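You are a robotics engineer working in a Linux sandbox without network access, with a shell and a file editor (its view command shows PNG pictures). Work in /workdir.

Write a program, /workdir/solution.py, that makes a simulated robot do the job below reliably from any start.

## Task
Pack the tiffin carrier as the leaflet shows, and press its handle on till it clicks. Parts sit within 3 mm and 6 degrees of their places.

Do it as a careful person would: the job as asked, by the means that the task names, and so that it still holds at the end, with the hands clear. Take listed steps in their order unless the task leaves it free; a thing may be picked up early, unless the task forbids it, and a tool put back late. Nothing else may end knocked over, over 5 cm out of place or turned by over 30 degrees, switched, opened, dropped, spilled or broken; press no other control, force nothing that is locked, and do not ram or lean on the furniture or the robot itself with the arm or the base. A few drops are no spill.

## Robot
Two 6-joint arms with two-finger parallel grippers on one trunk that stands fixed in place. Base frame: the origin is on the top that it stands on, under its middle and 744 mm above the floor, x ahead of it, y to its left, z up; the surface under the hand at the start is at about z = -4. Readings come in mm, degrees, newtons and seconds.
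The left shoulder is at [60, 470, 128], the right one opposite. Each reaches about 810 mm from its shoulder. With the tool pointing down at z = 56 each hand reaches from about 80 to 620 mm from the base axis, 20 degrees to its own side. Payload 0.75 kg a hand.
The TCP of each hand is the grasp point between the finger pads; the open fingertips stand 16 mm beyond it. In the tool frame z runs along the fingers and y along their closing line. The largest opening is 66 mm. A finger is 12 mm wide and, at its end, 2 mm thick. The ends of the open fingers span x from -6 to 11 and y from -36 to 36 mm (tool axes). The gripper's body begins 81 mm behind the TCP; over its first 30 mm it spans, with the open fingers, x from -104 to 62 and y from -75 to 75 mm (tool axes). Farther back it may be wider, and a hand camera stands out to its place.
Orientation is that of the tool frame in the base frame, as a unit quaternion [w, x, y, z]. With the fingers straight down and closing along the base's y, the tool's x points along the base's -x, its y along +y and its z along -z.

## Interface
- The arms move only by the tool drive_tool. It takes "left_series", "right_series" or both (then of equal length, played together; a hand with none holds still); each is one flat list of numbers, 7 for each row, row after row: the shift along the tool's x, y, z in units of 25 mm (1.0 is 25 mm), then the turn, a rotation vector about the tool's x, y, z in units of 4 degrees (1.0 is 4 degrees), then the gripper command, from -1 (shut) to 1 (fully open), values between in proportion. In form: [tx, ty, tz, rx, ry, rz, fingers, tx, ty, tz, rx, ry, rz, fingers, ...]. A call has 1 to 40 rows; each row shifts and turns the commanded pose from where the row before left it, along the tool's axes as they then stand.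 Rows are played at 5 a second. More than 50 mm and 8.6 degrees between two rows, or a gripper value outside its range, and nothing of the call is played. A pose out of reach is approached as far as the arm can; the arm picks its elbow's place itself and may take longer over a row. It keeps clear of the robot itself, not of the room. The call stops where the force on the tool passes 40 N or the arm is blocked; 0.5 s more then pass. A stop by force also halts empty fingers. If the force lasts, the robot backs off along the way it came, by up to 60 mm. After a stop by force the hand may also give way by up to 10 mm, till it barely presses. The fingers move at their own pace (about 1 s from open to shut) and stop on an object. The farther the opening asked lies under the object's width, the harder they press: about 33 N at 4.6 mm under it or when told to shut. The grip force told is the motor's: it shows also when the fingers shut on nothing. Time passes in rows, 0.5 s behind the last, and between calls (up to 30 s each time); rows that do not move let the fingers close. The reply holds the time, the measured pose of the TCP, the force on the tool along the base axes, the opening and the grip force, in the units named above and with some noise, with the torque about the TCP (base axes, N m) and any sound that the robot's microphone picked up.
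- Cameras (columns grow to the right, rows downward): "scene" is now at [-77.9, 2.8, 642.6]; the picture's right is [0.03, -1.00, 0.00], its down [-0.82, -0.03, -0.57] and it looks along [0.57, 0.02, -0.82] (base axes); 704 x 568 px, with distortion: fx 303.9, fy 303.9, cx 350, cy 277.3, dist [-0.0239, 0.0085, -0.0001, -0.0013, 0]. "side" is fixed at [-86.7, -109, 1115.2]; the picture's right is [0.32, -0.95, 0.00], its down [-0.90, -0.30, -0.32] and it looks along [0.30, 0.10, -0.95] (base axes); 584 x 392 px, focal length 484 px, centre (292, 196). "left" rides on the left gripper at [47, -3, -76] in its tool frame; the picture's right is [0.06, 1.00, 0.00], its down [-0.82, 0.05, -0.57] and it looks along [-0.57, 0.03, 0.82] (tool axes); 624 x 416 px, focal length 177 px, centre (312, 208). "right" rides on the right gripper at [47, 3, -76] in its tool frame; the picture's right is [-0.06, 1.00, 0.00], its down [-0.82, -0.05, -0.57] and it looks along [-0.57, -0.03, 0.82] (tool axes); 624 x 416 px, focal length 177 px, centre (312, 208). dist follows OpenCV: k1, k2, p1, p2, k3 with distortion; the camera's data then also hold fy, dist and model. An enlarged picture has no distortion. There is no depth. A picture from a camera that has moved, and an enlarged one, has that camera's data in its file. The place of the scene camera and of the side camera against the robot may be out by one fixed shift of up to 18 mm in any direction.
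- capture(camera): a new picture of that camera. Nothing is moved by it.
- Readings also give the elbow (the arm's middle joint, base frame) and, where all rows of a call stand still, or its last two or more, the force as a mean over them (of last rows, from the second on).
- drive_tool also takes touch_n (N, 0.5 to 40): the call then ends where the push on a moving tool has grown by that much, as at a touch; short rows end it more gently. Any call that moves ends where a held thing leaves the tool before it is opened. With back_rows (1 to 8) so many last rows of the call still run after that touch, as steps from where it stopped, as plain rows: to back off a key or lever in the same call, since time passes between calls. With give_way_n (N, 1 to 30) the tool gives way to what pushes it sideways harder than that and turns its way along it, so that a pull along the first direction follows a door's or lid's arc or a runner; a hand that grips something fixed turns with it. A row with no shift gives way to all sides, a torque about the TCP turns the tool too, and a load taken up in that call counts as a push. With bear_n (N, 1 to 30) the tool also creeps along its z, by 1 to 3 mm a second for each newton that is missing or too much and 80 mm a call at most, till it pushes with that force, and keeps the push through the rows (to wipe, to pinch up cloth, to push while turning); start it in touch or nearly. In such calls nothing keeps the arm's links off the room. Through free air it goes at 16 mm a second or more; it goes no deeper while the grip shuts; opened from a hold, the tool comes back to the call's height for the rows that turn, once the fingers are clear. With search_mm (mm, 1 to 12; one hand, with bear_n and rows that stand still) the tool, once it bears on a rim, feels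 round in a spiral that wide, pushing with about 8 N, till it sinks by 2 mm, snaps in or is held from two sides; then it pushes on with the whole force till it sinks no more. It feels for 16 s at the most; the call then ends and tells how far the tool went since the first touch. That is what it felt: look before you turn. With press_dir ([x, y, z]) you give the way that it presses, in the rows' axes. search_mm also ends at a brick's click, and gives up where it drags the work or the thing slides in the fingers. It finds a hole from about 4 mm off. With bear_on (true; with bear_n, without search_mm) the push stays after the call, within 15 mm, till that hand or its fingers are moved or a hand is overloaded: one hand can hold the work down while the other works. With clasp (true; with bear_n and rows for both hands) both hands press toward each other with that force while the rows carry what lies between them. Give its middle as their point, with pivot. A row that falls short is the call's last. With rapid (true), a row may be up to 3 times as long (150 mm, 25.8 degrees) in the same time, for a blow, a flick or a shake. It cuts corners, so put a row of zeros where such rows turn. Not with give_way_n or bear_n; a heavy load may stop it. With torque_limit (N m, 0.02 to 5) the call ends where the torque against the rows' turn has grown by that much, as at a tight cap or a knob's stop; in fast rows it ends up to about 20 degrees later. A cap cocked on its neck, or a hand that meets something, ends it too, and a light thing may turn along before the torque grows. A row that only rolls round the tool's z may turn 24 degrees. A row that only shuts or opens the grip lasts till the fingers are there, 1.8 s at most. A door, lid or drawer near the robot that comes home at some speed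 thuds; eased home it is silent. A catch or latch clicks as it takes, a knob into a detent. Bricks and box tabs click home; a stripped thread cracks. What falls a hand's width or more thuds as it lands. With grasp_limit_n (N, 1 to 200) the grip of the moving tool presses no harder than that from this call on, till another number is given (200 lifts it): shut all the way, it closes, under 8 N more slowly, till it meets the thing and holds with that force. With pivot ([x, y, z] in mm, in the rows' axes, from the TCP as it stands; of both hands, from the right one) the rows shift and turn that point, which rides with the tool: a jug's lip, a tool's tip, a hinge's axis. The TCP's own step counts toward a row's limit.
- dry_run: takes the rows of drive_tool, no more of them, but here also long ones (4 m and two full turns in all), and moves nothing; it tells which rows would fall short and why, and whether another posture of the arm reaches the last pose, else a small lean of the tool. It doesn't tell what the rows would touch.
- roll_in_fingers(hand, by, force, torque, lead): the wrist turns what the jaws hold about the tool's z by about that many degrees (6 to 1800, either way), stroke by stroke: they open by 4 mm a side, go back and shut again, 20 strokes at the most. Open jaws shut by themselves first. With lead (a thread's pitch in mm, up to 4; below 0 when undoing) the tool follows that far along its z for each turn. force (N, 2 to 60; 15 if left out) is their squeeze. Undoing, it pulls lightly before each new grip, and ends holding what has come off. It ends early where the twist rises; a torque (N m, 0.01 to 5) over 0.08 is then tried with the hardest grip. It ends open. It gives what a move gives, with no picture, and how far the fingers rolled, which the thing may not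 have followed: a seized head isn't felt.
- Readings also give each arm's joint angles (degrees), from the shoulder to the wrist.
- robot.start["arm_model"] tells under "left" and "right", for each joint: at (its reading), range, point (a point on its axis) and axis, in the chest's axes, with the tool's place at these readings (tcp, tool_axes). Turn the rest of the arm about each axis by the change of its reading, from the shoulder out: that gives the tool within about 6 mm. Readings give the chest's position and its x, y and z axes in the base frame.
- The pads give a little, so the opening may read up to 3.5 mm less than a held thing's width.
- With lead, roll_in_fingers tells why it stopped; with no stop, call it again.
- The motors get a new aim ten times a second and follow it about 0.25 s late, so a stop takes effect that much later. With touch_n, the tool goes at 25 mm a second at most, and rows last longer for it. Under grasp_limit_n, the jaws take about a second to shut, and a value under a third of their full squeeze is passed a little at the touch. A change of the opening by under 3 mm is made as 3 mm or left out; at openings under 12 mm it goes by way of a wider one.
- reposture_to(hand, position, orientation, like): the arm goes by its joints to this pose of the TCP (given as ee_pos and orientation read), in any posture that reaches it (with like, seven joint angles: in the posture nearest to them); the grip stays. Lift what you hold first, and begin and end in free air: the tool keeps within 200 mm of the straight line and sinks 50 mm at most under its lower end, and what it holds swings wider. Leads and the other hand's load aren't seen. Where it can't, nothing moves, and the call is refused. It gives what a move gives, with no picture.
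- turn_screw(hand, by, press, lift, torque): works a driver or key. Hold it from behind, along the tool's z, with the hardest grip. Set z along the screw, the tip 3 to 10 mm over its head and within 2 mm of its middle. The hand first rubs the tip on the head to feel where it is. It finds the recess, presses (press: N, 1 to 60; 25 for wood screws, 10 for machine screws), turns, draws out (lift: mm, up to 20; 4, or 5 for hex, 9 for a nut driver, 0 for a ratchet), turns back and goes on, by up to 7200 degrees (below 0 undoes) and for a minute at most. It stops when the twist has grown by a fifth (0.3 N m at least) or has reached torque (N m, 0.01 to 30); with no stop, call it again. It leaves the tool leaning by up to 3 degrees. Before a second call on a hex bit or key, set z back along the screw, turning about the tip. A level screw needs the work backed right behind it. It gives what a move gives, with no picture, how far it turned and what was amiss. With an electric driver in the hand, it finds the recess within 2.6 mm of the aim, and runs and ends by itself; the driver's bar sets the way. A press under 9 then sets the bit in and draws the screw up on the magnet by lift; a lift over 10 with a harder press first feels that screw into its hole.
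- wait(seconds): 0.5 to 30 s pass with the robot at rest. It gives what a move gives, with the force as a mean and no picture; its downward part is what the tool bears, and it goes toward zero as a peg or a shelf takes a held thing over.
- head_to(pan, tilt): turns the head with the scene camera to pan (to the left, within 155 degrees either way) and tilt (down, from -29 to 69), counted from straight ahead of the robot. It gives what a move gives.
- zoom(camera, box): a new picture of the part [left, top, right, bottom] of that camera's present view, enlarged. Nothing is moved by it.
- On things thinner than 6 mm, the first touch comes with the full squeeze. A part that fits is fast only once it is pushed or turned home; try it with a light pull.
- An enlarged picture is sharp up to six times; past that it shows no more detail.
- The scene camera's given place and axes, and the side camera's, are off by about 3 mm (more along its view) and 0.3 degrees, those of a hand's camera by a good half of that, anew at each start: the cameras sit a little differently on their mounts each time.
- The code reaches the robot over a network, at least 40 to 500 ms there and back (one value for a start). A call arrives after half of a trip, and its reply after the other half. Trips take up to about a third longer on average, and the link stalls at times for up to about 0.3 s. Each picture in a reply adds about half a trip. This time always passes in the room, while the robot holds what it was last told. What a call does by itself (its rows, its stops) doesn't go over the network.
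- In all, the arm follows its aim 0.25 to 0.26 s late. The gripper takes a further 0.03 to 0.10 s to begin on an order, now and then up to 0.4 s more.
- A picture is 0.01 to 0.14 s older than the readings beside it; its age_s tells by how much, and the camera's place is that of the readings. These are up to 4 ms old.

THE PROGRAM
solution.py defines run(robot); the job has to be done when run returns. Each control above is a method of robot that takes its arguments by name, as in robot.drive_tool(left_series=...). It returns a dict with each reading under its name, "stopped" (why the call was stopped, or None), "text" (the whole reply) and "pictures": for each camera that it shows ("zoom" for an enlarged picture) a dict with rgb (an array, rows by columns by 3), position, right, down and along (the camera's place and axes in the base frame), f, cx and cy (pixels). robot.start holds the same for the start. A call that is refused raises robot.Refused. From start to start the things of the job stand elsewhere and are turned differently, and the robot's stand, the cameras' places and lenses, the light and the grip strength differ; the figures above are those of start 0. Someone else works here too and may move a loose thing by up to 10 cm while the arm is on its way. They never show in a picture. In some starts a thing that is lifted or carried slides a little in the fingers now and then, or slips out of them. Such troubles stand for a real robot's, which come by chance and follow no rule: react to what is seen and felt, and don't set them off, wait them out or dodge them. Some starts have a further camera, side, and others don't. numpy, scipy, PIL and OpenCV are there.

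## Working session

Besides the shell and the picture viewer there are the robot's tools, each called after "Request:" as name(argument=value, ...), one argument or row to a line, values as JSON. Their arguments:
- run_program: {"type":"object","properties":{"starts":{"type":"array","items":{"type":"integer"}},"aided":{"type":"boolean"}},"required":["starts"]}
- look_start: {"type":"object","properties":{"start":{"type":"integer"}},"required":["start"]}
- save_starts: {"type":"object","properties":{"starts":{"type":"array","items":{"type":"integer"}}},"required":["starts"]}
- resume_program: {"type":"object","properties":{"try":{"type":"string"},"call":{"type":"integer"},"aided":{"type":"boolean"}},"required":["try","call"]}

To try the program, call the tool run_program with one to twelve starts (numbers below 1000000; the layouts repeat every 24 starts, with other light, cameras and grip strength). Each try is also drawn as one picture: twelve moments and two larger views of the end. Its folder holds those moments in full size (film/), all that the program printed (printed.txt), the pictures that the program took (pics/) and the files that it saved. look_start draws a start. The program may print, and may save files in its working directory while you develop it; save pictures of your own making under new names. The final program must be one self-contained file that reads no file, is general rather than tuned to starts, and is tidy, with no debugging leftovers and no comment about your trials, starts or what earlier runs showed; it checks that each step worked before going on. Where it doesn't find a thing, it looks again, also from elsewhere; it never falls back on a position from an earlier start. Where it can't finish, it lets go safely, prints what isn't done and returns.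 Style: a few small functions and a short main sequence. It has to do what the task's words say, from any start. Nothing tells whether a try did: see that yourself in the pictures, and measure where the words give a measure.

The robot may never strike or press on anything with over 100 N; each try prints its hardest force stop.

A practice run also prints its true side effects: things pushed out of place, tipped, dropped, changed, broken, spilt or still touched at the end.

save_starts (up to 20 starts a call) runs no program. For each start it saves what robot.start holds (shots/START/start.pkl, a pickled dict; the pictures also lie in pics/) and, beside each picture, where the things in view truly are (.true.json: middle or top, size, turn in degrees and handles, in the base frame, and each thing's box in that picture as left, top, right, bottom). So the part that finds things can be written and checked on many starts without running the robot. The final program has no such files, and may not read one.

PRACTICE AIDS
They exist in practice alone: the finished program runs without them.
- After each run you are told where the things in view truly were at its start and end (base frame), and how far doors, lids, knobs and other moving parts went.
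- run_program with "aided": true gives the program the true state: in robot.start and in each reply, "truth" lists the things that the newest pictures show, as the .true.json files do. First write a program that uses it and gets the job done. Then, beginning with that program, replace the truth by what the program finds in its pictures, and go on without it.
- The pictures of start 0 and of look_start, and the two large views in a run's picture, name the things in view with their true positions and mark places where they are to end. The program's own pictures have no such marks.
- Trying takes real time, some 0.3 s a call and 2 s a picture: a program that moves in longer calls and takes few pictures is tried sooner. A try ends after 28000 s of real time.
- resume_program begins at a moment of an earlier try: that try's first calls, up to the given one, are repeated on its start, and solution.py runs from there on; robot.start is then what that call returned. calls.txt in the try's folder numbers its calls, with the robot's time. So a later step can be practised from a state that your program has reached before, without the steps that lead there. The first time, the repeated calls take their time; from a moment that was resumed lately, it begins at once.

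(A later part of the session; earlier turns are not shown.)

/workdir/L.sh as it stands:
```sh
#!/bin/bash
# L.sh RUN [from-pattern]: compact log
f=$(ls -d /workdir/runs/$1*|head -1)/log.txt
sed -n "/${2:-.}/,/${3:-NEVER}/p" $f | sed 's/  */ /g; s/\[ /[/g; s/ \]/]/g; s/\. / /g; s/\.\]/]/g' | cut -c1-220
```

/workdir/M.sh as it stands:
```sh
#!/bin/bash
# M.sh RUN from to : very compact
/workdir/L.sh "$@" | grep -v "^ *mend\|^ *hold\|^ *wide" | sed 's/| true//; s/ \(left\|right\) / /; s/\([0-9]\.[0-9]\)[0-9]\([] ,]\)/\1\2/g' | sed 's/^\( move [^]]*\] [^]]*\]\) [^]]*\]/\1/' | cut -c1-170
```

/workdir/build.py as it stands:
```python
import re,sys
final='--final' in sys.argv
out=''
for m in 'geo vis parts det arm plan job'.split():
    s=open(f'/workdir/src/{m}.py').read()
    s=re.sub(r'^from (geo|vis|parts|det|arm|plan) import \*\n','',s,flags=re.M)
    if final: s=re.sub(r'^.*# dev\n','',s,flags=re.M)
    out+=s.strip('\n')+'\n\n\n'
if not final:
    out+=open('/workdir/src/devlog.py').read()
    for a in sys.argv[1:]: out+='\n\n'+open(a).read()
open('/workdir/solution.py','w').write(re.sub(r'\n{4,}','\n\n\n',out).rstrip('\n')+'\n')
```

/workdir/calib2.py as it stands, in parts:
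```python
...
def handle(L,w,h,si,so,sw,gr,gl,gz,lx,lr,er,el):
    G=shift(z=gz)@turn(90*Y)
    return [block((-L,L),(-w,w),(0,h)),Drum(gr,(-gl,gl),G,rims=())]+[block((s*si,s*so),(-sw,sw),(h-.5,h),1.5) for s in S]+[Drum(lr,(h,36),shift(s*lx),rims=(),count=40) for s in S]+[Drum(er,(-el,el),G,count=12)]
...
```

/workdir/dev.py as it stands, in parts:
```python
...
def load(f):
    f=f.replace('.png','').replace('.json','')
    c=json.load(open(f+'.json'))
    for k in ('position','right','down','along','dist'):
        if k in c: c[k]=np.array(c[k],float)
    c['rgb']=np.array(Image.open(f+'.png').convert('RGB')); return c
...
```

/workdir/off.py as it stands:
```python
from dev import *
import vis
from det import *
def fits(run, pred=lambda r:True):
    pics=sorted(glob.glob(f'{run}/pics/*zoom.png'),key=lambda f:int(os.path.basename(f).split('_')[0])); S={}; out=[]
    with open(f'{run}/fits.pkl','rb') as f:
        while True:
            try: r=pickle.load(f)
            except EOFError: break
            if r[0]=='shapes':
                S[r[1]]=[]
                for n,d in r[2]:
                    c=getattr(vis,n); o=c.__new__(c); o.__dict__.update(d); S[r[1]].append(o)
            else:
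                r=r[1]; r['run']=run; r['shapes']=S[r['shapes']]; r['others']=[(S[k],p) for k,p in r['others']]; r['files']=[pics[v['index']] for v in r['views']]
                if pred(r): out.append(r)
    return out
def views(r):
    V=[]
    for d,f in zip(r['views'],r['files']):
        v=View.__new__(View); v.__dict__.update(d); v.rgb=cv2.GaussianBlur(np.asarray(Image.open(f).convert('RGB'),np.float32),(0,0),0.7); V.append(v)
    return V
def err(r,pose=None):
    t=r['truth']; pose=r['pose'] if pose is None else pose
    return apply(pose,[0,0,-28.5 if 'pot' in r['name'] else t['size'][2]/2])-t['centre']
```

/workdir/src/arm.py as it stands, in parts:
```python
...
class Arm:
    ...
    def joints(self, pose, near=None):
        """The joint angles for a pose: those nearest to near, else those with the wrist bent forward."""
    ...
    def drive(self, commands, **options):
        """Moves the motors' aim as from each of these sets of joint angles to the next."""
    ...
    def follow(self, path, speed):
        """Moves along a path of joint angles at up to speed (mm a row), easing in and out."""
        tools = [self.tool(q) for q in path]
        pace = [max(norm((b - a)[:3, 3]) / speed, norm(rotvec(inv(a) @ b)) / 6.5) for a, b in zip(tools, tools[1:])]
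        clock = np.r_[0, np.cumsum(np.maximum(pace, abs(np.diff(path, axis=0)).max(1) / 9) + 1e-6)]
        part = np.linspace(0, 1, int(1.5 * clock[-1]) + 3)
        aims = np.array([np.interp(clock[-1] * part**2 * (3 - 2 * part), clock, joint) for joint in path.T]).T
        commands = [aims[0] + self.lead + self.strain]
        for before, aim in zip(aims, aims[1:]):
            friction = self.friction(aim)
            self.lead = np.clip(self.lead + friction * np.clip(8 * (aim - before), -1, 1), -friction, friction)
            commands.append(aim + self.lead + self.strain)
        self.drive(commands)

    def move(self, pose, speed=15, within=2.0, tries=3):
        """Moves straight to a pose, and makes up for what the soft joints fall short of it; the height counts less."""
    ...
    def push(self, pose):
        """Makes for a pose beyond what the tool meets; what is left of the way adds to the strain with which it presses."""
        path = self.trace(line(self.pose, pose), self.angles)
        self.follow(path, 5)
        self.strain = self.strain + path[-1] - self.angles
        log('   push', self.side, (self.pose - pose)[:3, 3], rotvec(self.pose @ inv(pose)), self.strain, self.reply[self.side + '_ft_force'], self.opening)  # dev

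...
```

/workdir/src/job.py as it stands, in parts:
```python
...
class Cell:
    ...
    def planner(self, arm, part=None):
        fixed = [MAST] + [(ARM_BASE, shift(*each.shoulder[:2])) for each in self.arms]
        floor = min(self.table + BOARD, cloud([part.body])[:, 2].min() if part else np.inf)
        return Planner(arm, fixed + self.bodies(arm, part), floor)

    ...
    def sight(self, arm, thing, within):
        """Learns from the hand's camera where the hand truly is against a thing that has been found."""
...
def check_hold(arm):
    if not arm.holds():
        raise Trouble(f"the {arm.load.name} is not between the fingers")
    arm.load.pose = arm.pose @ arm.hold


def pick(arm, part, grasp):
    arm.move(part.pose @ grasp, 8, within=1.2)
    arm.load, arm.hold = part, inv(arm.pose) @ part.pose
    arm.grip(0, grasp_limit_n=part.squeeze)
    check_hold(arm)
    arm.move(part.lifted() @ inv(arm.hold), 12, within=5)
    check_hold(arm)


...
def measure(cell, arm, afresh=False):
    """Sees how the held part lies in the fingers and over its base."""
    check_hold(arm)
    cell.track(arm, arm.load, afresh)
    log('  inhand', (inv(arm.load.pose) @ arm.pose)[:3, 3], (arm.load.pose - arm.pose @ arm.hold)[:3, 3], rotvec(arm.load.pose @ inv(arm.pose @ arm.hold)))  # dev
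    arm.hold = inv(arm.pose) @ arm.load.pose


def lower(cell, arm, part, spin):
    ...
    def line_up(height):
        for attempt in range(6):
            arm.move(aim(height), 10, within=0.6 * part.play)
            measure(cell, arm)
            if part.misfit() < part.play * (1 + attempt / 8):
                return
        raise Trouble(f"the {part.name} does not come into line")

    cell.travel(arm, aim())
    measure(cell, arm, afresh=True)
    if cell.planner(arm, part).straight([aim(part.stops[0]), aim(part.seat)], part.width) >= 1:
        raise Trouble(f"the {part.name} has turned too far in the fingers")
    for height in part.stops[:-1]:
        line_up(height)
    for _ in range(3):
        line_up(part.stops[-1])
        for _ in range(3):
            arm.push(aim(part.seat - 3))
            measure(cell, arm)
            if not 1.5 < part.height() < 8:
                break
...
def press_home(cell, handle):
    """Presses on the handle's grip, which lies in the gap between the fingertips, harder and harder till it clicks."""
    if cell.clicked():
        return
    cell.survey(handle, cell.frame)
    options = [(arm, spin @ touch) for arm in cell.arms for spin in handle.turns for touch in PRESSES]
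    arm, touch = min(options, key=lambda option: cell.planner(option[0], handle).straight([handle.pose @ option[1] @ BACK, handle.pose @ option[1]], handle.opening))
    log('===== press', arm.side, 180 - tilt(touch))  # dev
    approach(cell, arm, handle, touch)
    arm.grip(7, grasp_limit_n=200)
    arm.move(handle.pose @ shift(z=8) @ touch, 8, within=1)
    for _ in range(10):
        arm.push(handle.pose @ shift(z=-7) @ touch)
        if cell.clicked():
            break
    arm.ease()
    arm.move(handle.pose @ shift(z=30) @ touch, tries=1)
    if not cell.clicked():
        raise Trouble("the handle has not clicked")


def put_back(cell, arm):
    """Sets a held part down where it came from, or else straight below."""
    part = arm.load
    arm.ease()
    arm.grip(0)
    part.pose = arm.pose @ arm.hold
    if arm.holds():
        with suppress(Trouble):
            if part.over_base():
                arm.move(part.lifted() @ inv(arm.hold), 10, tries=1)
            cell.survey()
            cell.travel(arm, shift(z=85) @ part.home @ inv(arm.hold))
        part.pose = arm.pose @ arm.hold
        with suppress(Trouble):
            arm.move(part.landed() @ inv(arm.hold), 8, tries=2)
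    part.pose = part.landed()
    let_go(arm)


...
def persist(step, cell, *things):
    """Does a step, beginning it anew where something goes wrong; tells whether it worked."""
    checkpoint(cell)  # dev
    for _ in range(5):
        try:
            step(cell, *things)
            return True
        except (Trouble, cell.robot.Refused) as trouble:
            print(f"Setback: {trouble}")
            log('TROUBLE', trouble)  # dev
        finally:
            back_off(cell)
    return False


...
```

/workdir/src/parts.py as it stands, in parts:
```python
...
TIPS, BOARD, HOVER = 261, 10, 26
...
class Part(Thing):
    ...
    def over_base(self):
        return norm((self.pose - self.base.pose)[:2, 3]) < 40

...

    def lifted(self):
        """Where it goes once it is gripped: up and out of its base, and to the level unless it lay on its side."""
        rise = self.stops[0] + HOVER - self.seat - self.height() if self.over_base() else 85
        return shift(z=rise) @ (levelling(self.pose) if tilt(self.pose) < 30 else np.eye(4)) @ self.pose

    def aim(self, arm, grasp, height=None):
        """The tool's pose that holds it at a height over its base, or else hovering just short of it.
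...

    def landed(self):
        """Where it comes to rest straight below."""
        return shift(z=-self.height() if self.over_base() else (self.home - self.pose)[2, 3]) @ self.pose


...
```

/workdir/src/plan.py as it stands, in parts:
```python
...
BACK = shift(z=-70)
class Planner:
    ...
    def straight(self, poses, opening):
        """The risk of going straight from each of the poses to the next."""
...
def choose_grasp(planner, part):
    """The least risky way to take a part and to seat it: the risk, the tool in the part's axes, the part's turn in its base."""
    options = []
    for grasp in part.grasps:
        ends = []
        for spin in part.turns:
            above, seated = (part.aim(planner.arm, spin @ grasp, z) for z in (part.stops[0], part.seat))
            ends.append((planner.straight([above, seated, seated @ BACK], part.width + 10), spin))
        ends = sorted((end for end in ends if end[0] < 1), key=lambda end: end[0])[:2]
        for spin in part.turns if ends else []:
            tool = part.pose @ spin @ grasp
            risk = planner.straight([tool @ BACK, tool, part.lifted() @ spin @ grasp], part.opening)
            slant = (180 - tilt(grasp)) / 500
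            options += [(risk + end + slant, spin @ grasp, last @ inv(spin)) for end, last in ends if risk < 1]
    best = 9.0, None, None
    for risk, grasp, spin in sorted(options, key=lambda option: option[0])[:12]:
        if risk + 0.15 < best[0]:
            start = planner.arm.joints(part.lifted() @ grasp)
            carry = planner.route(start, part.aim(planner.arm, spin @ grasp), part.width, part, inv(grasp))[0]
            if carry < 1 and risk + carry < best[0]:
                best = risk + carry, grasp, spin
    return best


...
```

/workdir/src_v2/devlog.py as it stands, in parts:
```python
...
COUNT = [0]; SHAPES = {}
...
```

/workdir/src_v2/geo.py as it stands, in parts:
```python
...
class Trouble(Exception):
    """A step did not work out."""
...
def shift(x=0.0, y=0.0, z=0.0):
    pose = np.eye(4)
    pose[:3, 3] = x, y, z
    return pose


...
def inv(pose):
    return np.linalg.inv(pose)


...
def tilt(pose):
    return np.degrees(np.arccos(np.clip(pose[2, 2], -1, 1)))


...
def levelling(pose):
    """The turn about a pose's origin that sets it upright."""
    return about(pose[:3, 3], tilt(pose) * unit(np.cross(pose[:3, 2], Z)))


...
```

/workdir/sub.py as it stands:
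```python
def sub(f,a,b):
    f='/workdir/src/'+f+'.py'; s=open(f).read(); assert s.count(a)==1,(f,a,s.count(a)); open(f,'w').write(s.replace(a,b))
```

```bash
cd /workdir && export OMP_NUM_THREADS=1; python3 t10.py 017; ./M.sh 017_start34 "===== sauce" "TROUBLE" | head -14 | cut -c1-150; ./M.sh 017_start41 "===== press" "TROUBLE" | head -22 | cut -c1-150;  ./M.sh 017_start41 "===== press" | grep push | awk 'NR%10==0' | cut -c1-150
```

```text
  yell [ 0.  -0.1 -0.1] [0.4 0.3 0.3] [-0.8  0.5 -0.2  0.   0.5  0.2 -0.4  0.3]
  gree [-0.2  0.2 -0.3] [0.6 0.3 0.3] [ 0.3  0.5  0.6  0.3 -0.2 -0.5  0.2 -0.7 -1.1 -1.  -0.2]
  blue [ 0.2  0.1 -0.2] [0.4 0.4 0.3] [ 0.3  0.4  0.  -0.2  0.5  0.9 -0.3 -0.1]
  pink [-0.5  0.1 -0. ] [0.4 0.3 0.3] [-1.3  0.3 -0.6 -0.3 -0.4 -0.6 -0.5]
  lid [0.7 0.1 0.1] [0.5 0.3 0.3] [ 1.6  0.5  0.8  1.1  0.6 -0.1  0.7]
  hand [-0.9  0.   0.5] [0.3 0.4 0.2] [-1.2 -0.5 -0.4 -1.2 -0.9 -0.9 -0.9]
{'start31': [0.25, -0.46], 'start33': [-0.0, 0.1], 'start34': [-0.02, -0.29], 'start35': [0.01, -0.38], 'start36': [-0.29, 0.14], 'start37': [0.19, 0.05], 'start41': [-0.35, -0.12], 'start42': [-0.13, 0.06]}
===== sauce cup 0.4 lean 0.0 [0.2 0.9 38] up True
travel [492.0 437.8 103.1] risk 0.1 [1.4 -13.5 90.9 -1.3 102.6 1.0] [-3.7 19.6 87.4 -0.0 72.9 -78.9]
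#107 sight sauce cup sup 0.7 [(102, 0.77)] [4.6 2.8 -4.2] [-0.0 -0.0 -0]  [496 439 19] -76.0 0 err [-8.9 -5.2 -2.6] 76.0
 move [1.2 -1.6 2] [0.1 0.4 -0.0] [1.4, 0.0, 4.6]
 move [-0.4 -0.5 -3.4] [-0.4 0.1 -0] [13.2, -1.4, -0.8]
 move [0.0 1.9 0.9] [0.2 -0.2 -0.0] [2.8, 0.9, -4.4]
#108 sight sauce cup sup 0.6 [(108, 0.75)] [-0.1 0.0 -0.1] [-0.0 -0.0 0]  [496 439 19] -76.0 0 err [-4.1 -2.3 -6.7] 76.0
 move [0.9 -0.6 5.1] [-0 -0.4 0.3] [3.6, 1.3, 4.1]
 move [-0.1 -1.2 -0.8] [-0.2 0 -0.1] [3.0, -0.8, 4.5]
 move [-0.6 1.1 -2.8] [0.2 0.0 -0.2] [3.6, -0.2, 3.5]
 move [-0.7 -0.0 -4.7] [0.0 1 0.0] [-2.1, -0.2, -6.1]
travel [272.5 491.1 132.4] risk 0.0 [-4.3 19.2 86.0 0.3 75.7 -79.6] [4.8 -23.2 131.1 0.3 71.9 -18.3]
#109 track sauce cup sup 0.7 [(93, 0.81)]  [275 490 120] -128.0 1 err [-2.8 0.2 -3.8] 76.4
#110 base pink pot sup 0.2 [(190, 0.26), (190, 0.22)] [2.0 3.7 -1.8] [0.5 -0.7 0.3]  [295 497 30] 83.0 0 err [-6.9 -1.8 -4.1] 0.5
===== press 45.0
travel [393.5 -108.4 355.8] risk 0.1 [-1.5 -14.9 91.8 1.0 103.6 -1.8] [32.4 11.0 61.6 38.9 83.1 122.3]
#180 sight handle sup 0.7 [(232, 0.78)] [-4.0 -2.7 -2.4] [-0 -0.0 -0.5]  [394 -62 266] -86.0 0 err [-0.2 11.2 0.8] -0.6
 move [1.1 1.5 0.7] [-0.1 -0.2 0.0] [0.0, -0.7, 3.1]
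#181 sight handle sup 0.8 [(237, 0.81)] [0.5 0.6 0.7] [0.2 -0.1 0.1]  [394 -62 266] -86.0 0 err [-4.3 8 -2.4] -0.3
 move [-0.3 0.0 0.4] [-0.2 -0.2 0.0] [1.9, 1.8, 6.6]
 push [0.1 1.8 0.3] [0.3 0.1 0.1] [-0.0 -0.2 0.2 -0.4 0.0 0.1] [10.9, 9.9, 9.2] 5.9
 push [0.5 -0.3 0.6] [0.3 0.1 -0.0] [0.1 -0.2 0.2 -0.8 0.0 0.2] [8.9, 8.0, 5.2] 6.2
 push [-0.5 -1.6 0.1] [-0.2 -0.3 0.1] [0.1 0.0 -0 -0.4 0 0.4] [7.6, 5.8, 4.5] 6.2
 push [0.8 0.9 0.6] [0.0 -0.0 -0.1] [0.0 -0.1 0.4 -0.3 0.0 0.1] [-5.9, -6.4, -3.1] 5.9
 push [-0.7 1.1 0.1] [0.1 0.2 -0.0] [-0.0 -0.2 0.4 -0.5 0.1 -0.1] [12.2, 10.0, 10.3] 6.2
 push [-1.0 -0.5 0.2] [0.1 0.0 -0.0] [0.0 0.1 -0.1 -0.7 0.3 0.0] [2.1, 3.1, 1.9] 6.2
 push [0.4 -1.3 0.6] [-0.1 -0.5 0.0] [0.0 0.3 -0.2 -0.4 0.4 0.3] [-10.4, -8.8, -6.2] 6.2
 push [-0.5 -0.2 0.4] [0.0 0.2 -0.0] [0.1 0.4 -0.2 -0.5 0.2 0.1] [-11.4, -8.5, -6.0] 6.2
 push [-0.5 -0.2 0.4] [-0.0 0.2 0.0] [0.1 0.3 -0.0 -0.6 -0.0 -0.0] [-9.2, -7.9, -2.8] 6.2
 push [-0.3 0.6 0.1] [0.0 -0.1 0.0] [0.0 0.3 -0.0 -0.5 0.0 0.0] [4.3, 3.9, 8.3] 6.2
 move [-0.1 -0.2 -1.2] [-0.0 0.0 -0.0] [-12.3, -8.9, -9.2]
TROUBLE the handle has not clicked
===== press 45.0
travel [393.6 -108.5 355.7] risk 0.1 [-1.7 -14.9 91.2 1.5 104.0 -0.9] [32.3 11.9 60.1 39 83.3 123.0]
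#184 sight handle sup 0.7 [(239, 0.75)] [0.1 -0.8 -0.5] [-0.0 0.1 -0]  [394 -62 266] -86.0 0 err [-4.1 8.8 -1.4] -0.2
 move [-0.3 1.7 1.8] [-0.0 -0.3 0.1] [0.5, 0.1, 4.8]
 push [-0.3 0.6 0.1] [0.0 -0.1 0.0] [0.0 0.3 -0.0 -0.5 0.0 0.0] [4.3, 3.9, 8.3] 6.2
 push [-0.3 0.2 0.9] [0.1 0.1 -0.0] [-0.0 0.1 0.0 -0.2 0.0 0.0] [-5.3, -5.2, -1.1] 5.9
 push [-0.4 0.0 0.2] [0.1 0.1 -0.0] [-0.0 0.5 -0.1 -0.8 0.4 0.5] [-10.3, -7.5, -2.7] 6.2
 push [-0.4 1.2 0.3] [-0.0 0.0 -0.0] [-0.2 0.3 0.2 0.1 0.1 -0.5] [-12.2, -9.2, -4.4] 6.2
 push [2.3 -2.1 0.9] [0.2 -0.3 -0.1] [0.0 0.2 0.0 -0.9 0.3 0.4] [-2.1, -0.3, 4.1] 6.2
```

```bash
cd /workdir && ./M.sh 017_start42 "===== green" "CHECKP" | cut -c1-140 | grep -v "travel .330" | head -64; grep " frame sup" runs/017_start42/log.txt | sed 's/ .*true/ /; s/err.*//' | uniq -f1 | tr '\n' ';'; grep -B2 "TROUBLE the frame" runs/017_start42/log.txt | cut -c1-200
```

```text
===== green pot 0.5 lean 54.0 [-38.7 36.9 -1] up True
travel [359.8 -241.6 383.7] risk 0.1 [-1.2 -15.7 93.1 1.5 102.7 -0.6] [23.0 -8.9 77.4 28.4 86.7 -47.1]
#38 sight frame sup 0.6 [(640, 0.63)] [-2.5 0.3 0.3] [0.1 -0.3 0.0]  [409 -67 127] -80.0 0 err [-2.2 -7.4 1] 0.1
travel [340.6 178.6 105.3] risk 0.1 [4.7 -12.1 90.9 -1.5 101.9 4.7] [-30.1 -3.4 137.9 -96.6 26.7 118.7]
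#39 sight green pot sup 0.7 [(310, 0.73)] [-0.7 -0.7 -1.7] [1.3 0.9 0.4]  [417 157 35] -111.0 0 err [-0.1 -4.9 4.8] 0.7
 move [0.0 1.0 -1.5] [0.2 0.2 0.1] [-5.1, 5.0, 1.5]
#40 sight green pot sup 0.6 [(277, 0.66)] [-0.2 0.1 0.2] [0.2 -0.1 0.1]  [417 157 35] -111.0 0 err [-2.3 -6.3 1.4] -0.3
 move [-0.2 -0.0 0.1] [0.0 0.0 -0.2] [-7.3, 7.0, 2.6]
 move [-2.5 1.6 -10.9] [0.7 1.3 0.0] [0.3, -1.0, -9.4]
 move [-0.4 -0.1 0.2] [0.1 0.3 -0.0] [1.1, 0.2, -7.4]
#41 sight frame sup 0.6 [(260, 0.69), (288, 0.71)] [0.2 0.1 -0.6] [-0.0 -0.0 -0.0]  [409 -67 127] -80.0 0 err [-3.6 -6.3 2.8] -0.1
travel [355.4 -92.1 348.7] risk 0.0 [-37.3 -1.4 124.6 -75 21.5 89.7] [-64.2 24.6 48.5 12.5 54.1 -14.7]
#42 track green pot sup 0.7 [(279, 0.67)]  [394 -50 320] -94.0 3 err [-3.4 -8.2 2.2] -0.0
#43 base frame sup 0.6 [(50, 0.49), (588, 0.64)] [-0.0 0.0 0] [0 -0 0.0]  [409 -67 127] -80.0 0 err [-3.5 -6 2.2] 0.0
 misfit [-18.6 -12.9 351.9] [1.7 -1.8 -14.0]
 inhand [-37.6 33.7 -1.5] [-6.9 3.2 -0.0] [-2.2 -0.9 5.8]
 move [0.1 -1.0 0.6] [-0.0 0.0 0.3] [-10.6, 19.5, -14.0]
 move [0.6 -2.4 -7.6] [0.5 0.4 -0.0] [12.2, -24.6, 6.9]
 move [0.8 -0.2 -1.9] [0.5 -0.0 -0.1] [10.6, -20.1, 5.1]
#44 track green pot sup 0.7 [(267, 0.7)]  [410 -66 291] -92.0 0 err [-3.2 -6.9 2] 0.3
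#45 base frame sup 0.6 [(50, 0.77), (533, 0.65)] [0 0.0 0] [-0 0 -0.0]  [409 -67 127] -80.0 0 err [-3.5 -6 2.2] 0.0
 misfit [-0.0 1.1 322.7] [0.1 0.4 -11.7]
 inhand [-38.3 33.7 -0.9] [0.1 0.6 -0.6] [-0.0 -0.0 -0.2]
 move [-2.4 1.8 11.8] [-0.8 -0.7 -0.5] [-8.0, 18.5, -11.6]
 move [0.7 1.0 -0.8] [0.0 0.2 0.4] [-10.5, 23.7, -12.9]
 move [1.4 -1.2 -4.2] [-0.0 0.1 0.0] [7.9, -17.5, 7.1]
#46 track green pot sup 0.6 [(251, 0.64)]  [417 -70 255] -85.0 6 err [-3.9 -6.7 2.4] -0.4
#47 base frame sup 0.4 [(113, 0.42), (492, 0.51)] [0.8 -0.7 -0] [0 -0 0.8]  [409 -69 128] -80.0 1 err [-2.7 -4.7 1.2] 0.9
 misfit [2.3 3.7 287.0] [4.9 -2.7 -6.2]
 inhand [-39.9 33.3 0.0] [3.5 -1.1 0.3] [-1.7 -5.4 -5.4]
 move [-6.0 6.5 0.7] [-0.4 -0.5 -0.7] [-0.5, 3.8, -6.2]
 move [-5.6 7.4 -2.2] [0.0 -0.0 -0.3] [-0.3, -0.7, -0.1]
 move [-3.3 7.9 -3.9] [0.0 0.0 -0.2] [-0.5, 0.7, -0.6]
#48 track green pot sup 0.6 [(245, 0.64)]  [407 -57 254] -80.0 0 err [-4 -6.8 2.5] 0.5
#49 base frame sup 0.2 [(108, 0.13), (500, 0.26)] [-2.9 1.5 0.0] [0 -0 0.6]  [417 -56 127] -69.0 0 err [-13.7 -16.2 2.2] -9.5
TROUBLE the frame is not where it was
 move [-7.9 22.8 -25.9] [0.3 0.4 0.1] [1.3, -4.6, -6.7]
#50 still? frame sup 0.1 [(511, 0.18)]  [417 -54 127] -68.0 0 err [-11 -19 2.2] -11.1
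#51 inspect frame sup 0.2 [(529, 0.29)] 1  [417 -54 127] -68.0 0 err [-19 -14 14.5] -73.5
#52 inspect frame sup 0.1 [(429, 0.19)] 1  [417 -54 127] -68.0 0 err [83.9 -272.6 12.9] 46.3
#53 inspect frame sup 0.3 [(443, 0.41)] 1  [417 -54 127] -68.0 0 err [53.9 -12.7 1.3] -23.4
#54 inspect frame sup 0.2 [(416, 0.2)] 1  [417 -54 127] -68.0 0 err [169.6 -192.1 3.6] -45.5
#55 inspect leaflet sup 0.6 [(317, 0.67)] 1  [621 -62 129] -93.0 0 err [-32.1 -4.1 -19.6] 89.8
#56 inspect pink pot sup 0.2 [(233, 0.22)] 0.81665975  [298 358 35] 41.0 0 err [-8.8 -11.2 14.7] -0.6
travel [368.7 125.5 150.1] risk 0.4 [-67.3 43.8 14.6 24.7 82.1 -31.3] [-38.1 -0.2 118.7 -47.3 25.8 61.7]
 move [1.6 -1.2 4.1] [-0.1 -0.7 0.4] [0.3, -0.2, 5.6]
 move [-0.4 -1.4 3.7] [-0.1 -0.8 -0.6] [-2.1, -2.8, 7.8]
 move [0.2 -0.0 -3.3] [0.4 0.0 0.4] [8.6, -6.3, -3.1]
#57 still? frame sup 0.1 [(683, 0.16)]  [417 -54 127] -68.0 0 err [-11.1 -19.1 2.2] -10.9
#58 inspect frame sup 0.2 [(696, 0.27)] 1  [417 -54 127] -68.0 0 err [-7.8 -16.7 -1.7] -22.2
#59 inspect frame sup 0.7 [(672, 0.75)] 1  [417 -54 127] -68.0 0 err [-3.9 -6.2 2.9] 0.2
#60 inspect green pot sup 0.7 [(368, 0.76)] 0.8412996  [421 152 35] -122.0 0 err [-2.5 -5.9 1.2] -0.5
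===== green pot 0.8 lean 54.0 [-34.6 40.7 -1] up True
travel [404.5 -234.6 384.4] risk 0.1 [0.0 -14.4 91.9 0.6 103.0 -0.3] [19.0 5.3 60.1 34.2 97.3 -58.2]
#61 sight frame sup 0.6 [(640, 0.65)] [-1.3 0.9 1.9] [0.0 0.1 0.0]  [417 -54 127] -68.0 0 err [-2.6 -6.7 1.3] 0.2
travel [356.0 194.4 104.8] risk 0.1 [4.4 -13.5 92.2 -0.7 102.0 4.3] [-20.1 2.8 130.5 -78.3 45.6 118.8]
#62 sight green pot sup 0.7 [(319, 0.73)] [0.2 0.0 -0.9] [-0.0 0.3 -0.1]  [421 152 35] -122.0 0 err [-2.7 -6.4 2.5] -0.6
 move [-0.2 0.2 -2.0] [0.3 -0.0 0.3] [-9.2, 3.7, 2.8]
#63 sight green pot sup 0.6 [(268, 0.66)] [-0.3 0.3 -0.1] [0.1 -0.1 0.1]  [421 152 35] -122.0 0 err [-2.1 -6 1.2] -0.3
 move [-1.3 0.5 0.5] [-0.2 -0.0 -0.1] [-8.3, 5.8, 3.8]
 move [0.3 0.1 0.3] [0.1 0.1 -0.2] [-8.7, 5.3, 2.5]
 move [-2.4 1.2 -11.2] [0.8 1.3 0.1] [-0.3, -1.0, -11.1]
 move [0.2 0.4 0.7] [-0.2 0.1 -0.1] [2.1, -1.5, -9.3]
#64 sight frame sup 0.6 [(258, 0.64), (289, 0.7)] [-0.1 -0.5 -0.9] [0.0 -0.1 -0.1]  [417 -54 127] -68.0 0 err [-3.9 -6.3 3.4] 0.1
#1  [409. -67. 127.] -80.0 0 ;#47  [409. -69. 128.] -80.0 1 ;#49  [417. -56. 127.] -69.0 0 ;#50  [417. -54. 127.] -68.0 0 ;#48 track green pot sup 0.63 [(245, 0.64)] | true [407. -57. 254.] -80.0 0 err [-4.  -6.8  2.5] 0.5
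#49  base frame sup 0.23 [(108, 0.13), (500, 0.26)] [-2.99  1.52  0.01] [ 0.  -0.   0.6] | true [417. -56. 127.] -69.0 0 err [-13.7 -16.2   2.2] -9.5
TROUBLE the frame is not where it was
```

```bash
cd /workdir && ./L.sh 017_start42 "^#42" "^#50" | grep "move\|inhand" | cut -c1-170; ./L.sh 016_start47 "^#57" "^#65" | grep "move\|inhand" | cut -c1-170; sed -n 95,110p runs/017_start42/calls.txt | cut -c1-250; grep "mend left" runs/017_start42/log.txt | sed -n 5p
```

```text
 inhand [-37.6 33.74 -1.57] [-6.94 3.25 -0.05] [-2.23 -0.91 5.83]
 move left [0.17 -1.02 0.6] [-0.03 0.08 0.39] [-0.13 0.59 -1.16 0.3 0.7 -0.41] [-10.6, 19.5, -14.0]
 move left [0.62 -2.48 -7.62] [0.52 0.46 -0.05] [0 0.79 -0.23 -0.21 0.11 0.02] [12.2, -24.6, 6.9]
 move left [0.86 -0.24 -1.98] [0.5 -0.07 -0.16] [0.06 0.38 -0.44 -0.05 0.39 0.48] [10.6, -20.1, 5.1]
 inhand [-38.36 33.7 -0.9] [0.15 0.61 -0.64] [-0.01 -0.04 -0.26]
 move left [-2.43 1.81 11.81] [-0.89 -0.74 -0.53] [-0.11 -1.31 0.62 0.08 -0.59 0.29] [-8.0, 18.5, -11.6]
 move left [0.76 1.01 -0.85] [0.05 0.24 0.45] [0.05 0.09 -0.11 0.08 0.34 -0.36] [-10.5, 23.7, -12.9]
 move left [1.45 -1.28 -4.21] [-0.08 0.13 0.09] [0.11 0.3 0.26 0.01 -0.51 -0.33] [7.9, -17.5, 7.1]
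 inhand [-39.91 33.36 0.06] [3.5 -1.16 0.39] [-1.7 -5.44 -5.43]
 move left [-6.02 6.56 0.73] [-0.43 -0.5 -0.74] [-0.24 -3.6 6.42 0.23 -3.33 -0.96] [-0.5, 3.8, -6.2]
 move left [-5.65 7.46 -2.2] [0.05 -0.09 -0.39] [-0.2 -2.61 4.79 0.15 -2.04 -0.75] [-0.3, -0.7, -0.1]
 move left [-3.35 7.95 -3.94] [0.06 0.07 -0.28] [0.07 -2.5 4.86 -0.05 -2.18 -0.73] [-0.5, 0.7, -0.6]
 move left [-7.98 22.81 -25.96] [0.35 0.47 0.11] [0.21 -1 3.47 -0.19 -1.75 -0.9] [1.3, -4.6, -6.7]
 inhand [-38.41 33.05 -3.55] [-0.16 -0.75 -0.77] [0.02 -0.14 0.15]
 move left [1.8 2.47 11.53] [-0.85 -0.9 0.01] [0.19 -0.77 -0.4 0.26 -0.03 0.3] [6.1, -13.3, 8.8]
 move left [0.84 -0.33 -10.27] [0.83 0.47 -0.28] [0.18 0.47 0.78 -0.43 -0.39 0.48] [0.9, 1.9, 1.4]
 move left [0.78 0.32 -4.39] [0.63 0.41 0.45] [0 0.45 -0.24 0.19 0.62 -0.41] [1.3, 2.5, -8.3]
 inhand [-39.47 31.57 -3.27] [3.66 -3.67 0.25] [-8.3 -9.99 -8.73]
 move left [-4.26 -0.81 1.28] [-0.58 -0.33 -0.81] [-0.33 -2.66 5.01 -0.17 -3.05 -0.21] [-4.5, 9.5, -6.6]
 move left [-3.35 1.09 -2.08] [0.08 -0.04 -0.57] [-0.2 -3.02 6.18 -0.12 -3.1 -0.31] [0.4, -3.8, -0.4]
 move left [-2.48 1.07 -1.2] [-0.01 -0.08 -0.36] [-0.16 -1.85 3.72 -0.04 -1.91 -0.2] [-4.1, 7.7, -6.1]
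 inhand [-42.49 32.11 -0.49] [-0.01 3.35 -3.22] [-0.47 0.15 0.59]
 move left [-0.34 2.36 -1.88] [-0.14 0.12 0.36] [0.05 -1.31 2.72 0.02 -1.38 -0.66] [-1.1, -0.4, -2.4]
 move left [-0.33 2.5 -1.95] [0.1 -0.18 -0.26] [0.06 -2.31 4.75 0.01 -2.44 -0.15] [0.0, -1.5, 0.1]
 move left [-0.33 2.5 -1.95] [0.1 -0.18 -0.26] [0.06 -2.31 4.75 0.01 -2.44 -0.15] [-0.9, 0.5, -1.3]
 inhand [-42.61 32.16 -0.51] [-0.05 0.19 -0.09] [-0.03 0.16 0.12]
 move left [1.29 -1.34 -7.61] [0.86 0.32 0.38] [-0.02 1.46 -1.49 0.23 1 -0.15] [8.5, -18.3, 4.2]
 move left [-0.28 -0.23 -0.26] [-0.11 -0.02 -0.18] [0.01 -0.39 0.83 -0.11 -0.57 0.05] [9.5, -20.4, 5.9]
95 167.1 s zoom
96 167.2 s zoom
97 173.6 s drive_tool
98 173.7 s zoom
99 173.8 s zoom
100 177.7 s drive_tool
101 178.8 s drive_tool
102 180.0 s drive_tool
103 180.1 s zoom
104 180.3 s zoom
105 182.3 s drive_tool
106 183.6 s drive_tool
107 184.6 s drive_tool
108 184.7 s zoom
109 184.8 s zoom
110 187.1 s drive_tool
  mend left [-0.92  0.19  0.08  4.6  -0.4  -1.93] [ -7.11 -15.16   3.06] [0.47 0.28 0.23]
```

```bash
cd /workdir && export OMP_NUM_THREADS=1 && python3 - <<'EOF'
from sub import sub
sub('parts','''    def lifted(self):
        """Where it goes once it is gripped: up and out of its base, and to the level unless it lay on its side."""
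        rise = self.stops[0] + HOVER - self.seat - self.height() if self.over_base() else 85
        return shift(z=rise) @ (levelling(self.pose) if tilt(self.pose) < 30 else np.eye(4)) @ self.pose

''','')
sub('parts','''    def landed(self):''','''    def way_up(self, arm, tool):
        """The poses by which the tool lifts it: out of its base, or else to the level, unless it lay on its side."""
        if not self.over_base():
            return [shift(z=85) @ (levelling(self.pose) if tilt(self.pose) < 30 else np.eye(4)) @ tool]
        now = self.seat + self.height()
        grasp = inv(self.base.pose @ shift(z=now)) @ tool
        return [self.aim(arm, grasp, height) for height in self.stops[1::-1] if height > now] + [self.aim(arm, grasp)]

    def landed(self):''')
sub('plan','[tool @ BACK, tool, part.lifted() @ spin @ grasp]','[tool @ BACK, tool, *part.way_up(planner.arm, tool)]')
sub('plan','planner.arm.joints(part.lifted() @ grasp)','planner.arm.joints(part.way_up(planner.arm, part.pose @ grasp)[-1])')
sub('job','''    arm.move(part.lifted() @ inv(arm.hold), 12, within=5)
    check_hold(arm)
''','''    lift(arm)
''')
sub('job','''def pick(arm, part, grasp):''','''def lift(arm):
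    for pose in arm.load.way_up(arm, arm.pose):
        arm.move(pose, 12, within=5)
    check_hold(arm)


def pick(arm, part, grasp):''')
sub('job','''                arm.move(part.lifted() @ inv(arm.hold), 10, tries=1)
''','''                lift(arm)
''')
sub('job','''    measure(cell, arm, afresh=True)
    if cell.planner(arm, part).straight([aim(part.stops[0]), aim(part.seat)], part.width) >= 1:
        raise Trouble(f"the {part.name} has turned too far in the fingers")
''','''    if part.base is not cell.frame:
        check_hold(arm)
        cell.sight(arm, part.base, 30)
    measure(cell, arm, afresh=True)
''')
sub('job','''        for attempt in range(6):
''','''        for attempt in range(6):
            if cell.planner(arm, part).straight([aim(z) for z in (*part.stops, part.seat) if z <= height], part.width) >= 1:
                raise Trouble(f"the {part.name} has turned too far in the fingers")
''')
sub('plan','''            above, seated = (part.aim(planner.arm, spin @ grasp, z) for z in (part.stops[0], part.seat))
            ends.append((planner.straight([above, seated, seated @ BACK], part.width + 10), spin))''','''            way = [part.aim(planner.arm, spin @ grasp, z) for z in (*part.stops[:2], part.seat)]
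            ends.append((planner.straight([*way, way[-1] @ BACK], part.width + 10), spin))''')
sub('job','''    for _ in range(10):
        arm.push(handle.pose @ shift(z=-7) @ touch)
''','''    for _ in range(18):
        height = (inv(handle.pose) @ arm.pose @ inv(touch))[2, 3]
        arm.push(handle.pose @ shift(z=max(-22, height - 6)) @ touch)
''')
sub('job','for _ in range(5):','for _ in range(8):')
sub('arm','''        self.drive(commands)

''','''        before = self.reply  # dev
        self.drive(commands)
        record(self, aims, commands, before)  # dev

''')
open('src/devlog.py','a').write('''

def record(arm, aims, commands, before):
    import pickle
    w = lambda r: np.r_[r[arm.side + '_ft_force'], r[arm.side + '_ft_torque']]
    with open('drives.pkl', 'ab') as f:
        pickle.dump(dict(side=arm.side, aims=aims - arm.offsets, commands=np.array(commands) - arm.offsets, end=arm.angles - arm.offsets, w0=w(before), w1=w(arm.reply), load=arm.load and arm.load.name, strain=arm.strain, n=COUNT[0]), f)
''')
EOF
python3 t3.py 18; python3 build.py; python3 -c "import solution"; ./M.sh 017_start42 "^#64" "CHECKP" | grep -B7 "TROUBLE the arm" | cut -c1-150
```

```text
18 yell 0.37 L48 3s | gree 0.75 L54 1s | blue 0.39 L36 2s | sauc 0.41 L0 2s | pink 0.56 L54 1s | lid 0.34 L30 2s | hand 0.33 L52 1s
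#70 sight frame sup 0.6 [(641, 0.64)] [-0.8 -3.6 0.1] [0.1 -0.4 0.3]  [417 -54 127] -68.0 0 err [-3.8 -4.4 1.4] 0.5
travel [355.3 180.9 105.0] risk 0.1 [3.8 -14.7 93.0 -0.5 101.6 3.8] [-19.3 11.6 117.9 -65.3 62 120.5]
#71 sight green pot sup 0.7 [(320, 0.75)] [-1.5 -0.3 0.1] [-0.1 0.1 -0.2]  [400 120 35] -143.0 0 err [-1.6 -6.3 1.6] -0.1
 move [-0.9 0.0 -0.5] [0.2 0.4 0.1] [-8.6, 4.9, 2.3]
#72 sight green pot sup 0.6 [(269, 0.64)] [0.1 0.4 0.0] [0.0 -0.0 0.0]  [400 120 35] -143.0 0 err [-3 -6.5 1.4] 0.3
 move [0.3 -0.1 -1.0] [0.1 0.2 -0.1] [-8.8, 4.4, 3.1]
 TEXT stopped in row 10 (left hand): the held thing the tool; the commanded pose is now the measured one
TROUBLE the arm was stopped: stopped in row 10 (left hand): the held thing left the tool; the commanded pose is now the measured one
```

Request:
run_program(
  starts=[34,41,42,24],
  aided=true,
)

```text
start 34: the program ran to its end; ended at 697 s after 419 calls; force stops 0; side effects: none; picture: runs/018_start34/film.png
truly, at the start (base frame, mm): tiffin frame middle [376.0, 60.0, 122.0], turned -70.0 degrees; yellow tiffin pot middle [427.0, -310.0, 30.0], turned -164.0 degrees; green tiffin pot middle [415.0, 290.0, 30.0], turned -102.0 degrees; blue tiffin pot middle [431.0, -158.0, 30.0], turned -75.0 degrees; pink tiffin pot middle [295.0, 497.0, 30.0], turned 83.0 degrees; chilli sauce cup middle [496.0, 438.0, 19.0], turned -76.0 degrees; tiffin lid middle [221.0, -257.0, 20.0], turned 113.0 degrees; carrying handle middle [259.0, 302.0, 30.0], turned -12.0 degrees; tiffin parts board middle [365.0, -238.0, -3.0], turned -75.0 degrees; tiffin parts board middle [345.0, 371.0, -3.0], turned -102.0 degrees
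truly, at the end (base frame, mm): tiffin frame middle [377.0, 60.0, 122.0], turned -71.0 degrees; yellow tiffin pot middle [378.0, 60.0, 25.0], turned 109.0 degrees; green tiffin pot middle [377.0, 60.0, 75.0], turned -71.0 degrees; blue tiffin pot middle [376.0, 59.0, 125.0], turned -71.0 degrees; pink tiffin pot middle [377.0, 59.0, 175.0], turned -71.0 degrees; chilli sauce cup middle [377.0, 59.0, 176.0], turned 61.0 degrees; tiffin lid middle [377.0, 57.0, 215.0], turned 2.0 degrees; carrying handle middle [377.0, 60.0, 263.0], turned -71.0 degrees; tiffin parts board middle [345.0, 371.0, -3.0], turned -102.0 degrees; tiffin parts board middle [365.0, -238.0, -3.0], turned -75.0 degrees
The tiffin carrier is packed, and its handle has clicked.

start 41: the program ran to its end; ended at 877 s after 443 calls; force stops 0; side effects: none; picture: runs/018_start41/film.png
truly, at the start (base frame, mm): tiffin frame middle [392.0, -62.0, 124.0], turned -86.0 degrees; yellow tiffin pot middle [376.0, -465.0, 32.0], turned -105.0 degrees; green tiffin pot middle [423.0, 162.0, 32.0], turned -99.0 degrees; blue tiffin pot middle [413.0, -266.0, 32.0], turned -74.0 degrees; pink tiffin pot middle [237.0, 355.0, 32.0], turned 125.0 degrees; chilli sauce cup middle [427.0, 286.0, 20.0], turned -137.0 degrees; tiffin lid middle [156.0, -233.0, 18.0], turned 77.0 degrees; carrying handle middle [267.0, 167.0, 32.0], turned -9.0 degrees; tiffin parts board middle [350.0, 240.0, -2.0], turned -99.0 degrees; tiffin parts board middle [348.0, -347.0, -2.0], turned -74.0 degrees; tiffin leaflet middle [627.0, -55.0, 126.0], turned -92.0 degrees
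truly, at the end (base frame, mm): tiffin frame middle [393.0, -60.0, 124.0], turned -86.0 degrees; yellow tiffin pot middle [394.0, -60.0, 27.0], turned -86.0 degrees; green tiffin pot middle [394.0, -61.0, 77.0], turned -86.0 degrees; blue tiffin pot middle [394.0, -60.0, 127.0], turned -86.0 degrees; pink tiffin pot middle [394.0, -61.0, 177.0], turned 94.0 degrees; chilli sauce cup middle [393.0, -60.0, 177.0], turned 124.0 degrees; tiffin lid middle [394.0, -60.0, 216.0], turned -60.0 degrees; carrying handle middle [393.0, -60.0, 265.0], turned -85.0 degrees; tiffin parts board middle [348.0, -347.0, -2.0], turned -74.0 degrees; tiffin parts board middle [350.0, 240.0, -2.0], turned -99.0 degrees
Setback: the green pot has turned too far in the fingers
Setback: the lid is not where it was
The tiffin carrier is packed, and its handle has clicked.

start 42: the program ran to its end; ended at 606 s after 405 calls; force stops 0; side effects: none; picture: runs/018_start42/film.png
truly, at the start (base frame, mm): tiffin frame middle [409.0, -67.0, 127.0], turned -80.0 degrees; yellow tiffin pot middle [411.0, -481.0, 35.0], turned 168.0 degrees; green tiffin pot middle [417.0, 157.0, 35.0], turned -111.0 degrees; blue tiffin pot middle [440.0, -287.0, 35.0], turned -68.0 degrees; pink tiffin pot middle [298.0, 358.0, 35.0], turned 41.0 degrees; chilli sauce cup middle [432.0, 279.0, 23.0], turned 32.0 degrees; tiffin lid middle [195.0, -303.0, 24.0], turned -44.0 degrees; carrying handle middle [266.0, 195.0, 35.0], turned -21.0 degrees; tiffin parts board middle [362.0, 248.0, 1.0], turned -111.0 degrees; tiffin leaflet middle [621.0, -62.0, 129.0], turned -93.0 degrees; tiffin parts board middle [384.0, -375.0, 1.0], turned -68.0 degrees
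truly, at the end (base frame, mm): tiffin frame middle [410.0, -66.0, 127.0], turned -80.0 degrees; yellow tiffin pot middle [410.0, -66.0, 30.0], turned 100.0 degrees; green tiffin pot middle [410.0, -66.0, 80.0], turned -80.0 degrees; blue tiffin pot middle [410.0, -66.0, 130.0], turned -80.0 degrees; pink tiffin pot middle [410.0, -65.0, 180.0], turned 100.0 degrees; chilli sauce cup middle [410.0, -65.0, 180.0], turned -167.0 degrees; tiffin lid middle [409.0, -65.0, 219.0], turned -178.0 degrees; carrying handle middle [410.0, -66.0, 268.0], turned -80.0 degrees; tiffin parts board middle [384.0, -375.0, 1.0], turned -68.0 degrees; tiffin parts board middle [362.0, 248.0, 1.0], turned -111.0 degrees
The tiffin carrier is packed, and its handle has clicked.

start 24: the program ran to its end; ended at 668 s after 404 calls; force stops 0; side effects: none; picture: runs/018_start24/film.png
truly, at the start (base frame, mm): tiffin frame middle [347.0, -1.0, 123.0], turned -82.0 degrees; yellow tiffin pot middle [354.0, -459.0, 31.0], turned -93.0 degrees; green tiffin pot middle [392.0, 206.0, 31.0], turned -101.0 degrees; blue tiffin pot middle [401.0, -217.0, 31.0], turned -63.0 degrees; pink tiffin pot middle [258.0, 397.0, 31.0], turned -45.0 degrees; chilli sauce cup middle [382.0, 339.0, 19.0], turned 81.0 degrees; tiffin lid middle [253.0, -266.0, 20.0], turned -154.0 degrees; carrying handle middle [236.0, 216.0, 31.0], turned -11.0 degrees; tiffin parts board middle [321.0, 286.0, -3.0], turned -101.0 degrees; tiffin leaflet middle [590.0, 5.0, 125.0], turned -88.0 degrees; tiffin parts board middle [353.0, -309.0, -3.0], turned -63.0 degrees
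truly, at the end (base frame, mm): tiffin frame middle [349.0, 2.0, 123.0], turned -82.0 degrees; yellow tiffin pot middle [349.0, 3.0, 26.0], turned 98.0 degrees; green tiffin pot middle [349.0, 2.0, 76.0], turned -83.0 degrees; blue tiffin pot middle [349.0, 2.0, 126.0], turned -82.0 degrees; pink tiffin pot middle [348.0, 1.0, 176.0], turned -82.0 degrees; chilli sauce cup middle [347.0, 2.0, 176.0], turned 74.0 degrees; tiffin lid middle [347.0, 0.0, 215.0], turned 97.0 degrees; carrying handle middle [349.0, 2.0, 264.0], turned -82.0 degrees; tiffin parts board middle [353.0, -309.0, -3.0], turned -63.0 degrees; tiffin parts board middle [321.0, 286.0, -3.0], turned -101.0 degrees
The tiffin carrier is packed, and its handle has clicked.
```

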